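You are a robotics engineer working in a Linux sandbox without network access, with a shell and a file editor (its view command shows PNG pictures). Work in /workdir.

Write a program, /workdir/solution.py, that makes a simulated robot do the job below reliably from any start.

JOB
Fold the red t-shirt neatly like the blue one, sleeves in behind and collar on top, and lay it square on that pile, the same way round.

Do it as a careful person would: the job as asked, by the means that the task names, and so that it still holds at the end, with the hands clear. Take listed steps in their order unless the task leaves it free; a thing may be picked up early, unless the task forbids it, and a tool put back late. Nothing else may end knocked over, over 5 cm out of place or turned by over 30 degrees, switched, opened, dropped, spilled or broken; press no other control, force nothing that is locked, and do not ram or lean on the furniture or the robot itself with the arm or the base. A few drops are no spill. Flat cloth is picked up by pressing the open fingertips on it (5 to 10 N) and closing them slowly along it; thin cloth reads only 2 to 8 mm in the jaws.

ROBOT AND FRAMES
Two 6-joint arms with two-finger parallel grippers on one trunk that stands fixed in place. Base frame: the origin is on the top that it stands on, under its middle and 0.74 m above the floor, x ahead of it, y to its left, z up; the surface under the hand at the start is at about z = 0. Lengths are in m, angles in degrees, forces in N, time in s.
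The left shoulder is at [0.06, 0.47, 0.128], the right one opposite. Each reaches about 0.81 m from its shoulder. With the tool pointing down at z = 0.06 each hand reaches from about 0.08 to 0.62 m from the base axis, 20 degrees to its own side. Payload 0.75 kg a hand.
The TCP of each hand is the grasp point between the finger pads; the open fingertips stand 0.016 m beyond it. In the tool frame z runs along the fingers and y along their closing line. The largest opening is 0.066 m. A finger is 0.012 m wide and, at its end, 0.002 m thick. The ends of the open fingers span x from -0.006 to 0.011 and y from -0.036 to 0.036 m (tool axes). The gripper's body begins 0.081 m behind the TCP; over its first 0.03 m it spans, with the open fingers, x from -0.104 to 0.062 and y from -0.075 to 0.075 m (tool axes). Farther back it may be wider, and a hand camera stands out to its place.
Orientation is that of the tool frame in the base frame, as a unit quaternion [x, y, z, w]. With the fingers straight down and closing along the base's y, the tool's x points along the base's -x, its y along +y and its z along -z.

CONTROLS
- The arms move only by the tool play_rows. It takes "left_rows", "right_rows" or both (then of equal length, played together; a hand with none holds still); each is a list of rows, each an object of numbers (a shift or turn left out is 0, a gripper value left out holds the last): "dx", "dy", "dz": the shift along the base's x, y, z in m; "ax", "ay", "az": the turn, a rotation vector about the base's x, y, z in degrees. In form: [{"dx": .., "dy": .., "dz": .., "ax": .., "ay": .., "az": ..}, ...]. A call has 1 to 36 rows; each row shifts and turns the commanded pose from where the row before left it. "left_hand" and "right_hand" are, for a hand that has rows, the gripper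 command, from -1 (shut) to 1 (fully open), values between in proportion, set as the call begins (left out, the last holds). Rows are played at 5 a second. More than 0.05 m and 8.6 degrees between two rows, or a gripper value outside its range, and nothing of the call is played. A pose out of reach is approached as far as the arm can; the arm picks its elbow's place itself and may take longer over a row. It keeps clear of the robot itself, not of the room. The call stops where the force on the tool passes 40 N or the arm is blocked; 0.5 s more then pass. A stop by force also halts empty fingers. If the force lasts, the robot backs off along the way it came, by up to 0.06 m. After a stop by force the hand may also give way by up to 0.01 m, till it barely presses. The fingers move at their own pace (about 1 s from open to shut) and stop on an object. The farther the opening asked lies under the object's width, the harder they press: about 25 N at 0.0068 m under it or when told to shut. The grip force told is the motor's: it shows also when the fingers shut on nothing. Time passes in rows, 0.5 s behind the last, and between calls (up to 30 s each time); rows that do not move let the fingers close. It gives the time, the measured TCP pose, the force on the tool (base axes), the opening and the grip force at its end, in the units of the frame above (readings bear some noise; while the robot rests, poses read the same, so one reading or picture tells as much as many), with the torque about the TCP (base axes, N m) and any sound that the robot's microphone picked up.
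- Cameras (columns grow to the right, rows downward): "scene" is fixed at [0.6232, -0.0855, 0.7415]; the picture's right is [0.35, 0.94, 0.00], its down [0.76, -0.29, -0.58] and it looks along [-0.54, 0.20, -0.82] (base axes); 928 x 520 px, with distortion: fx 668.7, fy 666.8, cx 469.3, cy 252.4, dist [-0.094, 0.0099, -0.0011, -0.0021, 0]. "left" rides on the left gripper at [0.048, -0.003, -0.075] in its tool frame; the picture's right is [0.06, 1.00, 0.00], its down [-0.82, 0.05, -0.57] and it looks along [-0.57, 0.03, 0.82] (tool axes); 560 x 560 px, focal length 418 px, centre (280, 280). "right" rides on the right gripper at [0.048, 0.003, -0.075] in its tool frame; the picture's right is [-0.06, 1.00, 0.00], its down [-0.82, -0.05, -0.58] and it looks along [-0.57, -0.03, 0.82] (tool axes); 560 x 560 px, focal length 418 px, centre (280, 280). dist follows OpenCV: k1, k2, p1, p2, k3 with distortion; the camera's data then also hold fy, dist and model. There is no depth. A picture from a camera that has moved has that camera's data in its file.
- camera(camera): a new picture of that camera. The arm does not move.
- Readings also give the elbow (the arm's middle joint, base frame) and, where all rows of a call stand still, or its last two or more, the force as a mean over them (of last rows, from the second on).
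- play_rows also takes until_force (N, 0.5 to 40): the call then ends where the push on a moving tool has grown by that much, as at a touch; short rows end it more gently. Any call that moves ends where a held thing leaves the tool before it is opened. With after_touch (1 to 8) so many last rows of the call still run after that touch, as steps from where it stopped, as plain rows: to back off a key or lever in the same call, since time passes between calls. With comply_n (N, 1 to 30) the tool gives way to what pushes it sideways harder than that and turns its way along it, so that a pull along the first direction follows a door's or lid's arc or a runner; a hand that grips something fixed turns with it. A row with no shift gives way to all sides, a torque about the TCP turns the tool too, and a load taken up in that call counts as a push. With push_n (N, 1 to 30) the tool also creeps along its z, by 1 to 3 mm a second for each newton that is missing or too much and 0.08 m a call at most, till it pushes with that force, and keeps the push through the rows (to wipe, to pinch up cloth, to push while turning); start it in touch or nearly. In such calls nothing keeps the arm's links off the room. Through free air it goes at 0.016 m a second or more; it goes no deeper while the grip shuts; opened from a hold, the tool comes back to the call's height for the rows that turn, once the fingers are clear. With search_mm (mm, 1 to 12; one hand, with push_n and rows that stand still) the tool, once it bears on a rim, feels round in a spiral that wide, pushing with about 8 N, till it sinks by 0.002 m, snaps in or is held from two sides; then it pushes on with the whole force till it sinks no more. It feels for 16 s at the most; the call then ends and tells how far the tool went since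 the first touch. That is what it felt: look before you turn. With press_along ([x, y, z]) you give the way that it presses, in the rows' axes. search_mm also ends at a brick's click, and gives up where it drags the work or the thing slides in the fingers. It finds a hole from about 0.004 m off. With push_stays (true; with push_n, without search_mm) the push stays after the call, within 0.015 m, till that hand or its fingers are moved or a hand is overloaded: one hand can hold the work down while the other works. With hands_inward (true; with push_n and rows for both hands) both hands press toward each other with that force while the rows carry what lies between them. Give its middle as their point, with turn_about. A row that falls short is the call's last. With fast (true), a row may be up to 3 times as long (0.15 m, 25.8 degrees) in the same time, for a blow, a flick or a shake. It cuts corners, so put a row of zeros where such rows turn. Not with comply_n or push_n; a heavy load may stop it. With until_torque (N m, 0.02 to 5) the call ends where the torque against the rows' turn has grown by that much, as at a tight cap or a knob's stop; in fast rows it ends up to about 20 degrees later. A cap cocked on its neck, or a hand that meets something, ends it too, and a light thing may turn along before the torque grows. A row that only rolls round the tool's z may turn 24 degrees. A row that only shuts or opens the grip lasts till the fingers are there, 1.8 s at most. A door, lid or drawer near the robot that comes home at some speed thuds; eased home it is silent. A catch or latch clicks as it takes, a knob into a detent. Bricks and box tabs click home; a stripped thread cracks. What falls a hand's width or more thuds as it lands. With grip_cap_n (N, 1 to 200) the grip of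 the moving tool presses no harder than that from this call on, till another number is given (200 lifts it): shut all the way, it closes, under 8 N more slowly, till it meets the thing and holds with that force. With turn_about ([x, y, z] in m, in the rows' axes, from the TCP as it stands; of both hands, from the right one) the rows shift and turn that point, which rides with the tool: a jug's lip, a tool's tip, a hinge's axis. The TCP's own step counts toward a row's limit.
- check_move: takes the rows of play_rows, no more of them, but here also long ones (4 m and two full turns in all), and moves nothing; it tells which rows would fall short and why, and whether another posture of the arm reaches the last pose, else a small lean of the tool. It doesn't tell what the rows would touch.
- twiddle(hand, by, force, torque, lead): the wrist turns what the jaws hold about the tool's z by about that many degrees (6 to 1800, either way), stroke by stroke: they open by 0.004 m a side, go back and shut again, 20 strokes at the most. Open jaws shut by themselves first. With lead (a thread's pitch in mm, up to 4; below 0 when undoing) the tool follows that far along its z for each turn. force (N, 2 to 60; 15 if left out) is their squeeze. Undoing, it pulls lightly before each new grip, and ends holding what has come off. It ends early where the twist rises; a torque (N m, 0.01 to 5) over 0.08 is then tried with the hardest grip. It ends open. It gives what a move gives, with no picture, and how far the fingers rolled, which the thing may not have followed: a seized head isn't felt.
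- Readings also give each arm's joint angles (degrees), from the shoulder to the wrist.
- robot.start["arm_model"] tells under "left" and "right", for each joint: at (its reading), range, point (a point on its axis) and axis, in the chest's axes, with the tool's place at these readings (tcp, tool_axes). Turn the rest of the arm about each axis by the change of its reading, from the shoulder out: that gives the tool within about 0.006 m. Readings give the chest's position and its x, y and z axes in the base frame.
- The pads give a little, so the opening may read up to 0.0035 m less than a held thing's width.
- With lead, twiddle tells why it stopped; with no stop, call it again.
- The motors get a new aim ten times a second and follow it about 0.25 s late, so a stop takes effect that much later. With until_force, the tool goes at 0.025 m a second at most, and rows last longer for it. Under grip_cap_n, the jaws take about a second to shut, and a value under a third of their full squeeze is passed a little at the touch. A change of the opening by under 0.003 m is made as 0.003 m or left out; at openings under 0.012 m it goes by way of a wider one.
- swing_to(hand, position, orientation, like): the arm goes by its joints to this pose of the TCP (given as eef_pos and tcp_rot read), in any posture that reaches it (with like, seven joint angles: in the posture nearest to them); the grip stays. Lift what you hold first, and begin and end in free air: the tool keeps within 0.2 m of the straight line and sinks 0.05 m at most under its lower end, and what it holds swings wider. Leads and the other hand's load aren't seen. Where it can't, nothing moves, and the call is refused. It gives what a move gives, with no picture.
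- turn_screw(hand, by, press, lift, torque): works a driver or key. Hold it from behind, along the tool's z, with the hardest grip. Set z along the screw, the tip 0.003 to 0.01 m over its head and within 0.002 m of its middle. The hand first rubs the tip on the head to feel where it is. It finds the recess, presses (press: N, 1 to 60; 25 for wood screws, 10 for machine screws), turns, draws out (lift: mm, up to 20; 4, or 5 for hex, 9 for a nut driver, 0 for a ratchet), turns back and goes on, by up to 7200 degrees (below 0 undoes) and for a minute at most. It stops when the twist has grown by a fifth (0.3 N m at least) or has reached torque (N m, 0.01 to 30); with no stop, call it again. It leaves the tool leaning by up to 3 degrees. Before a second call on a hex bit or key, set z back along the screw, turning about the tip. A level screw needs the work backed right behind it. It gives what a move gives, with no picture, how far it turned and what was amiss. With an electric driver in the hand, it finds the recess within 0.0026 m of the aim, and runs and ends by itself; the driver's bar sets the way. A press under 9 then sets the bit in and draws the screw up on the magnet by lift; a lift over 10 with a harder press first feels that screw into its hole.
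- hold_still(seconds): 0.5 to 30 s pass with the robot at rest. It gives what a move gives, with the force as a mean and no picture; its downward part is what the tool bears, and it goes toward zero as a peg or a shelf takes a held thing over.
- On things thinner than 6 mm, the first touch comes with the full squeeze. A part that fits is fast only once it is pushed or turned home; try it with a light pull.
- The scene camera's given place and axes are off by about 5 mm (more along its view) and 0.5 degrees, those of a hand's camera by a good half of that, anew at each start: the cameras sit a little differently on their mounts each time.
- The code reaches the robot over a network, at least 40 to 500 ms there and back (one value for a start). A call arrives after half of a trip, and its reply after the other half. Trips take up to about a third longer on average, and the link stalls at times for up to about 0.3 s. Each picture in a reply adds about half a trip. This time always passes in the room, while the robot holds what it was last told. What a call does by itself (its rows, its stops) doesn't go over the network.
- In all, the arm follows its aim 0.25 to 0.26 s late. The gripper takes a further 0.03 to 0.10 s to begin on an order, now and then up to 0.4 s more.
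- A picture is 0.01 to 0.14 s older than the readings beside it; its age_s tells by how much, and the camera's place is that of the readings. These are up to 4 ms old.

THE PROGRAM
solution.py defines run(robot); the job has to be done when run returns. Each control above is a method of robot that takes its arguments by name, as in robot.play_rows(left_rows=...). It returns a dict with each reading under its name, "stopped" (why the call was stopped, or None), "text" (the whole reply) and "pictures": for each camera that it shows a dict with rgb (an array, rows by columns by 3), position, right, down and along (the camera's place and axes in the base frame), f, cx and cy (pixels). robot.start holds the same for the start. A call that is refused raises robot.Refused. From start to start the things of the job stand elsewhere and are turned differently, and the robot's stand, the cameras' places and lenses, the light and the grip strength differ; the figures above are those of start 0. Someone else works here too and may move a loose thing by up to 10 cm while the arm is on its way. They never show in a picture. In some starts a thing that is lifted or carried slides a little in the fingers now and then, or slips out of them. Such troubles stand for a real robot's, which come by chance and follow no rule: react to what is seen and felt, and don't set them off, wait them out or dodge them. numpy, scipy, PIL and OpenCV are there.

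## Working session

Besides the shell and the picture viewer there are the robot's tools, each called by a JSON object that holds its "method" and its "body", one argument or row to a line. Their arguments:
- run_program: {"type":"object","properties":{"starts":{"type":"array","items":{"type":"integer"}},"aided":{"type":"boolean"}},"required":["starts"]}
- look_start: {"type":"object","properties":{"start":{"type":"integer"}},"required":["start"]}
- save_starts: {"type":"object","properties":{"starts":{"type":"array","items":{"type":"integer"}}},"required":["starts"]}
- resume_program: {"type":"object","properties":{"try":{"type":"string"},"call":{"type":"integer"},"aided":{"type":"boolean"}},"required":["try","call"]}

Start 0 reads:
t: 0.0
left_eef_pos: [0.3225, 0.1439, 0.2255]
left_tcp_rot: [0.003, 1.0, 0.009, -0.007]
left_force: [0.4, -0.1, 0.9]
left_wrist_torque: [0.05, 0.0, -0.02]
left_width: 0.0661
left_grasp_force: 0.0
left_joint angles: [51.2, 12.7, 0.0, 74.0, 0.0, 94.7, 50.8]
left_elbow: [0.1378, 0.3741, 0.408]
right_eef_pos: [0.3108, -0.167, 0.2569]
right_tcp_rot: [-0.004, 1.0, -0.006, -0.007]
right_force: [-0.1, 0.6, 0.2]
right_wrist_torque: [-0.02, 0.03, 0.02]
right_width: 0.0661
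right_grasp_force: 0.0
right_joint angles: [50.3, 7.8, 0.0, 74.7, 0.2, 98.7, 49.9]
right_elbow: [0.124, -0.3929, 0.4171]
chest position: [-0.0002, 0.0003, 0.1279]
chest axes: [[1.0, 0.0004, 0.0], [-0.0004, 1.0, 0.0], [0.0, 0.0, 1.0]]
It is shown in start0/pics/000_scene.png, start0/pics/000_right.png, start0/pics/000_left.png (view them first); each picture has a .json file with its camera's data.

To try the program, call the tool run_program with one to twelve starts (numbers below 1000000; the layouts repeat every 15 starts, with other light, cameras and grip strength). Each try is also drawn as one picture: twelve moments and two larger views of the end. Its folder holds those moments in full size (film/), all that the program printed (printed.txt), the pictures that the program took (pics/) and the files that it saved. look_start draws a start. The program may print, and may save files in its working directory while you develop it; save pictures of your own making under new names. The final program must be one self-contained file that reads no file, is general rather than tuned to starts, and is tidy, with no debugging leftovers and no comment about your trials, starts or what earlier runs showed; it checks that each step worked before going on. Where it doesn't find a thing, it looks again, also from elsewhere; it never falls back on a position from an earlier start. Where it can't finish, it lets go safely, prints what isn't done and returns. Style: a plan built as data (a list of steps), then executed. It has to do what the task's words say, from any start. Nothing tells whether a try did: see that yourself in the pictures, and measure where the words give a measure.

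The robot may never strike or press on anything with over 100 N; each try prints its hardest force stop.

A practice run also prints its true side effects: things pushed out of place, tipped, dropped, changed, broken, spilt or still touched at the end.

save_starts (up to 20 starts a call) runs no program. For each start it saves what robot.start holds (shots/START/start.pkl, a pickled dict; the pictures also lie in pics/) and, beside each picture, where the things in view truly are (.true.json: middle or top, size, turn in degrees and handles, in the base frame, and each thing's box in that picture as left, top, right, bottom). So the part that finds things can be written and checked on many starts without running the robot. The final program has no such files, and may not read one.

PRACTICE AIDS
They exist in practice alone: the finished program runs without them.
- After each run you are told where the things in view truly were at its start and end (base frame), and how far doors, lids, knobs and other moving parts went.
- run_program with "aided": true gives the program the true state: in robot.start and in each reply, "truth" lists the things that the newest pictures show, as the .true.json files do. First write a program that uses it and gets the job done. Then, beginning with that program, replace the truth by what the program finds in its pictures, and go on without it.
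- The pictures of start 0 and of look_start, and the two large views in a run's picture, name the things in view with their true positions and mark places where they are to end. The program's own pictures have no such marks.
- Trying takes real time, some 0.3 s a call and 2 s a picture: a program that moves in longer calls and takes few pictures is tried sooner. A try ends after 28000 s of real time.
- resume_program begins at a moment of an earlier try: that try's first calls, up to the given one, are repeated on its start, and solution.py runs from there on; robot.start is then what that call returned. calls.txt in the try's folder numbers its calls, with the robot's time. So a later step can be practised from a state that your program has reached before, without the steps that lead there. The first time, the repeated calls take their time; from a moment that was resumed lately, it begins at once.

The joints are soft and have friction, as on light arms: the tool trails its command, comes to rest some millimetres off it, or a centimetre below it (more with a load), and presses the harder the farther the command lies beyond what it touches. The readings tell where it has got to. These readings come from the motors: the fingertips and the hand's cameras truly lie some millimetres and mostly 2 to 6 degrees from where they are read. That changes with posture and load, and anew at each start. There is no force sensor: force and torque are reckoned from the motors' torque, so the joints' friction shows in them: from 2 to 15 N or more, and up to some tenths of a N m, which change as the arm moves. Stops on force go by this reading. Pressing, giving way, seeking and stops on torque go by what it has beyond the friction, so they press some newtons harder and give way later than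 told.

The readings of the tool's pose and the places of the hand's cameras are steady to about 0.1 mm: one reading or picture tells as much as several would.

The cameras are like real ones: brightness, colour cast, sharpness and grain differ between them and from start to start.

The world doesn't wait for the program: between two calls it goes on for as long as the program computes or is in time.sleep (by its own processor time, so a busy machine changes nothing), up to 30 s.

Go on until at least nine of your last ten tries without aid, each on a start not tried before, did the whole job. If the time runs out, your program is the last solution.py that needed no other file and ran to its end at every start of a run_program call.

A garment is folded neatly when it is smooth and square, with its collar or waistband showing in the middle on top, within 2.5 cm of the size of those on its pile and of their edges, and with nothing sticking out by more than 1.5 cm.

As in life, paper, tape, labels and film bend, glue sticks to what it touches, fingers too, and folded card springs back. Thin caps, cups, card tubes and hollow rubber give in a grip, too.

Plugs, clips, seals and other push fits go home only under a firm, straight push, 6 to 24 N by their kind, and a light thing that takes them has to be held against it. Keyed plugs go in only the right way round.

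```bash
cd /workdir; ls -laR . | head -50; cat start0/pics/*.json; nproc; free -g; python3 -V
```

```text
.:
total 16
drwxr-xr-x  4 agent agent 4096 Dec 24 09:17 .
drwxr-xr-x 22 root  root  4096 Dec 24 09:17 ..
drwxr-xr-x  2 agent agent 4096 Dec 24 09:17 pics
drwxr-xr-x  3 agent agent 4096 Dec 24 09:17 start0

./pics:
total 8
drwxr-xr-x 2 agent agent 4096 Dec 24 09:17 .
drwxr-xr-x 4 agent agent 4096 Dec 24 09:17 ..

./start0:
total 12
drwxr-xr-x 3 agent agent 4096 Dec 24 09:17 .
drwxr-xr-x 4 agent agent 4096 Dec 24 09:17 ..
drwxr-xr-x 2 agent agent 4096 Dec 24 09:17 pics

./start0/pics:
total 1336
drwxr-xr-x 2 agent agent   4096 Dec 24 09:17 .
drwxr-xr-x 3 agent agent   4096 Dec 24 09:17 ..
-rw-r--r-- 1 agent agent    197 Jan  1  1970 000_left.json
-rw-r--r-- 1 agent agent 368052 Jan  1  1970 000_left.png
-rw-r--r-- 1 agent agent    198 Jan  1  1970 000_right.json
-rw-r--r-- 1 agent agent 350868 Jan  1  1970 000_right.png
-rw-r--r-- 1 agent agent    276 Jan  1  1970 000_scene.json
-rw-r--r-- 1 agent agent 625210 Jan  1  1970 000_scene.png
{"position": [0.2756, 0.1403, 0.301], "right": [-0.0546, 0.9984, 0.0159], "down": [0.8251, 0.0362, 0.5638], "along": [0.5623, 0.0439, -0.8258], "f": 418.4, "cx": 280.0, "cy": 280.0, "age_s": 0.047}{"position": [0.2645, -0.164, 0.3331], "right": [0.0524, 0.9985, -0.016], "down": [0.8252, -0.0343, 0.5637], "along": [0.5623, -0.0428, -0.8258], "f": 418.4, "cx": 280.0, "cy": 280.0, "age_s": 0.02}{"position": [0.6232, -0.0855, 0.7415], "right": [0.3521, 0.9359, 0.0], "down": [0.7631, -0.2871, -0.579], "along": [-0.5419, 0.2039, -0.8153], "f": 668.7, "cx": 469.3, "cy": 252.4, "fy": 666.8, "dist": [-0.094, 0.0099, -0.0011, -0.0021, 0], "model": "radial", "age_s": 0.124}2
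               total        used        free      shared  buff/cache   available
Mem:               3           0           3           0           0           3
Swap:              0           0           0
Python 3.13.15
```

View /workdir/start0/pics/000_scene.png

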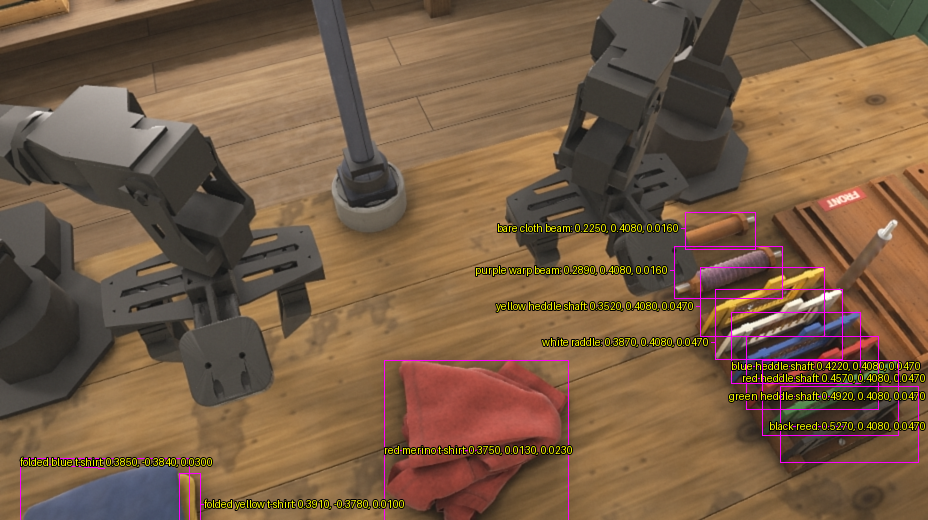

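View /workdir/start0/pics/000_right.png

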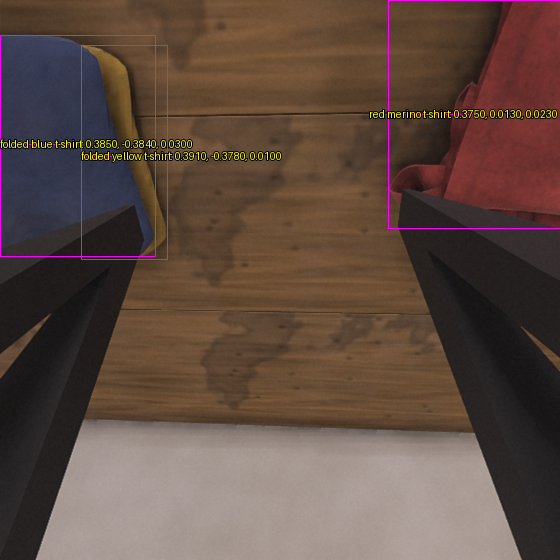

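View /workdir/start0/pics/000_left.png

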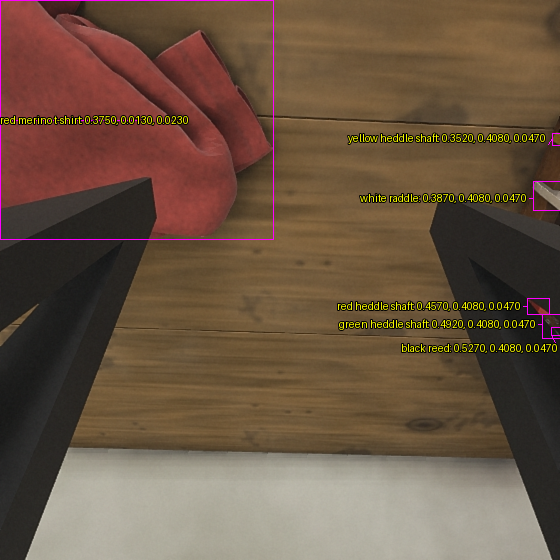

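{"method": "save_starts", "body": {
  "starts": [0,1,2,3,4,5,6,7,8,9,10,11,12,13,14]
}}

```text
shots/0: start.pkl, pics/000_scene.true.json, pics/000_right.true.json, pics/000_left.true.json
shots/1: start.pkl, pics/000_scene.true.json, pics/000_right.true.json, pics/000_left.true.json
shots/2: start.pkl, pics/000_scene.true.json, pics/000_right.true.json, pics/000_left.true.json
shots/3: start.pkl, pics/000_scene.true.json, pics/000_right.true.json, pics/000_left.true.json
shots/4: start.pkl, pics/000_scene.true.json, pics/000_right.true.json, pics/000_left.true.json
shots/5: start.pkl, pics/000_scene.true.json, pics/000_right.true.json, pics/000_left.true.json
shots/6: start.pkl, pics/000_scene.true.json, pics/000_right.true.json, pics/000_left.true.json
shots/7: start.pkl, pics/000_scene.true.json, pics/000_right.true.json, pics/000_left.true.json
shots/8: start.pkl, pics/000_scene.true.json, pics/000_right.true.json, pics/000_left.true.json
shots/9: start.pkl, pics/000_scene.true.json, pics/000_right.true.json, pics/000_left.true.json
shots/10: start.pkl, pics/000_scene.true.json, pics/000_right.true.json, pics/000_left.true.json
shots/11: start.pkl, pics/000_scene.true.json, pics/000_right.true.json, pics/000_left.true.json
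shots/12: start.pkl, pics/000_scene.true.json, pics/000_right.true.json, pics/000_left.true.json
shots/13: start.pkl, pics/000_scene.true.json, pics/000_right.true.json, pics/000_left.true.json
shots/14: start.pkl, pics/000_scene.true.json, pics/000_right.true.json, pics/000_left.true.json
```

```bash
cd /workdir; ls -R shots | head -40; cat shots/0/pics/*scene*.true.json; pip list 2>/dev/null; which gcc g++ cc clang
```

```text
shots:
0
1
10
11
12
13
14
2
3
4
5
6
7
8
9

shots/0:
pics
start.pkl

shots/0/pics:
000_left.json
000_left.png
000_left.true.json
000_right.json
000_right.png
000_right.true.json
000_scene.json
000_scene.png
000_scene.true.json

shots/1:
pics
start.pkl

shots/1/pics:
000_left.json
000_left.png
000_left.true.json
{"time_s": 0.0, "things": [{"name": "red merino t-shirt", "centre": [0.375, 0.013, 0.023], "corners": [[0.259, -0.033, 0.014], [0.4, -0.098, 0.024], [0.474, -0.025, 0.003], [0.369, 0.133, 0.005]], "top_z": 0.06, "own_corners": [[0.284, 0.019, 0.002], [0.335, -0.057, 0.015], [0.403, -0.087, 0.011], [0.37, 0.12, 0.001]], "lies_open": 0.24, "neck": [0.468, -0.05, 0.015], "box": [384, 360, 568, 536]}, {"name": "folded blue t-shirt", "centre": [0.385, -0.384, 0.03], "size": [0.18, 0.199, 0.02], "yaw": -89.0, "tilt": 0, "foot_top_z": [0.02, 0.041], "box": [20, 458, 189, 531]}, {"name": "yellow heddle shaft", "centre": [0.352, 0.408, 0.047], "size": [0.162, 0.01, 0.082], "yaw": -90.0, "tilt": 0, "foot_top_z": [0.006, 0.088], "box": [700, 267, 824, 336]}, {"name": "folded yellow t-shirt", "centre": [0.391, -0.378, 0.01], "size": [0.18, 0.199, 0.02], "yaw": -91.0, "tilt": 0, "foot_top_z": [-0.002, 0.022], "box": [179, 473, 200, 532]}, {"name": "white raddle", "centre": [0.387, 0.408, 0.047], "size": [0.162, 0.01, 0.082], "yaw": -90.0, "tilt": 0, "foot_top_z":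 [0.006, 0.088], "box": [715, 289, 842, 359]}, {"name": "purple warp beam", "centre": [0.289, 0.408, 0.016], "size": [0.166, 0.032, 0.032], "yaw": -90.0, "tilt": 0, "foot_top_z": [0.0, 0.032], "box": [674, 246, 782, 298]}, {"name": "blue heddle shaft", "centre": [0.422, 0.408, 0.047], "size": [0.162, 0.01, 0.082], "yaw": -90.0, "tilt": 0, "foot_top_z": [0.006, 0.088], "box": [731, 312, 860, 383]}, {"name": "bare cloth beam", "centre": [0.225, 0.408, 0.016], "size": [0.166, 0.032, 0.032], "yaw": -90.0, "tilt": 0, "foot_top_z": [0.0, 0.032], "box": [685, 212, 755, 249]}, {"name": "red heddle shaft", "centre": [0.457, 0.408, 0.047], "size": [0.162, 0.01, 0.082], "yaw": -90.0, "tilt": 0, "foot_top_z": [0.006, 0.088], "box": [746, 336, 878, 409]}, {"name": "green heddle shaft", "centre": [0.492, 0.408, 0.047], "size": [0.162, 0.01, 0.082], "yaw": -90.0, "tilt": 0, "foot_top_z": [0.006, 0.088], "box": [762, 360, 898, 435]}, {"name": "black reed", "centre": [0.527, 0.408, 0.047], "size": [0.162, 0.01, 0.082], "yaw": -90.0, "tilt": 0, "foot_top_z": [0.006, 0.088], "box": [780, 386, 918, 462]}]}which: no gcc in (/usr/local/sbin:/usr/local/bin:/usr/sbin:/usr/bin:/sbin:/bin)
which: no g++ in (/usr/local/sbin:/usr/local/bin:/usr/sbin:/usr/bin:/sbin:/bin)
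which: no cc in (/usr/local/sbin:/usr/local/bin:/usr/sbin:/usr/bin:/sbin:/bin)
which: no clang in (/usr/local/sbin:/usr/local/bin:/usr/sbin:/usr/bin:/sbin:/bin)
```

```bash
cd /workdir; python3 -c "
import pkgutil
print([m.name for m in pkgutil.iter_modules() if 'site-packages' in str(m.module_finder)])
import cv2, numpy, scipy; print(cv2.__version__, numpy.__version__, scipy.__version__)
import pickle,json,numpy as np
from PIL import Image
s=pickle.load(open('shots/0/start.pkl','rb'))
for k,v in s.items():
    if k!='pictures': print(k,':',v)
for i in range(15):
    seen={}
    for c in ['scene','left','right']:
        for t in json.load(open(f'shots/{i}/pics/000_{c}.true.json'))['things']: seen[t['name']]=t
    print(i, open(f'shots/{i}/pics/000_scene.json').read())
    for n,t in seen.items():
        t.pop('box')
        if 'shirt' in n: print('   ',t)
        else: print('       ',n,t.get('centre'),t.get('size'))
for g in range(3):
    im=Image.new('RGB',(1600,410*5))
    for j in range(5):
        i=g*5+j
        im.paste(Image.open(f'shots/{i}/pics/000_scene.png').resize((730,409)),(0,410*j))
        im.paste(Image.open(f'shots/{i}/pics/000_right.png').resize((409,409)),(740,410*j))
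        im.paste(Image.open(f'shots/{i}/pics/000_left.png').resize((409,409)),(1160,410*j))
    im.save(f'pics/m{g}.png')
"; lscpu | head -40
```

```text
['OpenGL', 'PIL', 'absl', 'etils', 'fsspec', 'glfw', 'importlib_resources', 'mujoco', 'numpy', 'scipy', 'typing_extensions', 'zipp']
4.12.0 2.3.5 1.16.1
stopped : None
text : t: 0.0
left_eef_pos: [0.3225, 0.1439, 0.2255]
left_tcp_rot: [0.003, 1.0, 0.009, -0.007]
left_force: [0.4, -0.1, 0.9]
left_wrist_torque: [0.05, 0.0, -0.02]
left_width: 0.0661
left_grasp_force: 0.0
left_joint angles: [51.2, 12.7, 0.0, 74.0, 0.0, 94.7, 50.8]
left_elbow: [0.1378, 0.3741, 0.408]
right_eef_pos: [0.3108, -0.167, 0.2569]
right_tcp_rot: [-0.004, 1.0, -0.006, -0.007]
right_force: [-0.1, 0.6, 0.2]
right_wrist_torque: [-0.02, 0.03, 0.02]
right_width: 0.0661
right_grasp_force: 0.0
right_joint angles: [50.3, 7.8, 0.0, 74.7, 0.2, 98.7, 49.9]
right_elbow: [0.124, -0.3929, 0.4171]
chest position: [-0.0002, 0.0003, 0.1279]
chest axes: [[1.0, 0.0004, 0.0], [-0.0004, 1.0, 0.0], [0.0, 0.0, 1.0]]
t : 0.0
left_eef_pos : [0.3225, 0.1439, 0.2255]
left_tcp_rot : [0.003, 1.0, 0.009, -0.007]
left_force : [0.4, -0.1, 0.9]
left_wrist_torque : [0.05, 0.0, -0.02]
left_width : 0.0661
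left_grasp_force : 0.0
left_joint angles : [51.2, 12.7, 0.0, 74.0, 0.0, 94.7, 50.8]
left_elbow : [0.1378, 0.3741, 0.408]
right_eef_pos : [0.3108, -0.167, 0.2569]
right_tcp_rot : [-0.004, 1.0, -0.006, -0.007]
right_force : [-0.1, 0.6, 0.2]
right_wrist_torque : [-0.02, 0.03, 0.02]
right_width : 0.0661
right_grasp_force : 0.0
right_joint angles : [50.3, 7.8, 0.0, 74.7, 0.2, 98.7, 49.9]
right_elbow : [0.124, -0.3929, 0.4171]
chest position : [-0.0002, 0.0003, 0.1279]
chest axes : [[1.0, 0.0004, 0.0], [-0.0004, 1.0, 0.0], [0.0, 0.0, 1.0]]
arm_model : {'left': {'at': [51.18, 12.67, 0.0, 73.99, 0.03, 94.65, 50.84], 'range': [[-175.0, 175.0], [-104.0, 70.0], [0.0, 0.0], [2.0, 178.0], [-175.0, 175.0], [-105.0, 126.0], [-175.0, 175.0]], 'point': [[0.06, 0.47, -0.048], [0.06, 0.47, 0.0], [0.06, 0.47, 0.0], [0.1377, 0.3735, 0.2797], [0.2628, 0.2179, 0.2913], [0.3254, 0.1402, 0.2972], [0.3239, 0.142, 0.1925]], 'axis': [[0.0, 0.0, -1.0], [0.7791, 0.6269, 0.0], [0.0, 0.0, 0.0], [0.7791, 0.6269, 0.0], [-0.6259, 0.7777, -0.0583], [0.7791, 0.6269, -0.0005], [0.0147, -0.0174, 0.9997]], 'slides': [False, False, False, False, False, False, False], 'tcp': [0.3226, 0.1436, 0.0975], 'tool_axes': [[-0.9999, 0.0051, 0.014], [0.0053, 0.9998, 0.0174], [-0.0139, 0.0174, -0.9998]]}, 'right': {'at': [50.32, 7.76, 0.0, 74.68, 0.17, 98.67, 49.9], 'range': [[-175.0, 175.0], [-104.0, 70.0], [0.0, 0.0], [2.0, 178.0], [-175.0, 175.0], [-105.0, 126.0], [-175.0, 175.0]], 'point': [[0.06, -0.47, -0.048], [0.06, -0.47, 0.0], [0.06, -0.47, 0.0], [0.1235, -0.3934, 0.2893], [0.2501, -0.2408, 0.3156], [0.3134, -0.1646, 0.3288], [0.3119, -0.1659, 0.224]], 'axis': [[0.0, 0.0, 1.0], [-0.7696, 0.6385, 0.0], [0.0, 0.0, 0.0], [-0.7696, 0.6385, 0.0], [0.633, 0.7629, 0.1317], [-0.7698, 0.6382, 0.003], [-0.0145, -0.0129, -0.9998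]], 'slides': [False, False, False, False, False, False, False], 'tcp': [0.3106, -0.1671, 0.129], 'tool_axes': [[-0.9999, -0.0068, 0.0138], [-0.007, 0.9999, -0.0128], [-0.0137, -0.0129, -0.9998]]}}
0 {"position": [0.6232, -0.0855, 0.7415], "right": [0.3521, 0.9359, 0.0], "down": [0.7631, -0.2871, -0.579], "along": [-0.5419, 0.2039, -0.8153], "f": 668.7, "cx": 469.3, "cy": 252.4, "fy": 666.8, "dist": [-0.094, 0.0099, -0.0011, -0.0021, 0], "model": "radial", "age_s": 0.124}
    {'name': 'red merino t-shirt', 'centre': [0.375, 0.013, 0.023], 'corners': [[0.259, -0.033, 0.014], [0.4, -0.098, 0.024], [0.474, -0.025, 0.003], [0.369, 0.133, 0.005]], 'top_z': 0.06, 'own_corners': [[0.284, 0.019, 0.002], [0.335, -0.057, 0.015], [0.403, -0.087, 0.011], [0.37, 0.12, 0.001]], 'lies_open': 0.24, 'neck': [0.468, -0.05, 0.015]}
    {'name': 'folded blue t-shirt', 'centre': [0.385, -0.384, 0.03], 'size': [0.18, 0.199, 0.02], 'yaw': -89.0, 'tilt': 0, 'foot_top_z': [0.02, 0.041]}Traceback (most recent call last):
  File "<string>", line 16, in <module>
    t.pop('box')
    ~~~~~^^^^^^^
KeyError: 'box'
bash: lscpu: command not found
```

View /workdir/pics/m0.png

```text
The path /workdir/pics/m0.png does not exist. Please provide a valid path.
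```

View /workdir/pics/m1.png

```text
The path /workdir/pics/m1.png does not exist. Please provide a valid path.
```

View /workdir/pics/m2.png

```text
The path /workdir/pics/m2.png does not exist. Please provide a valid path.
```

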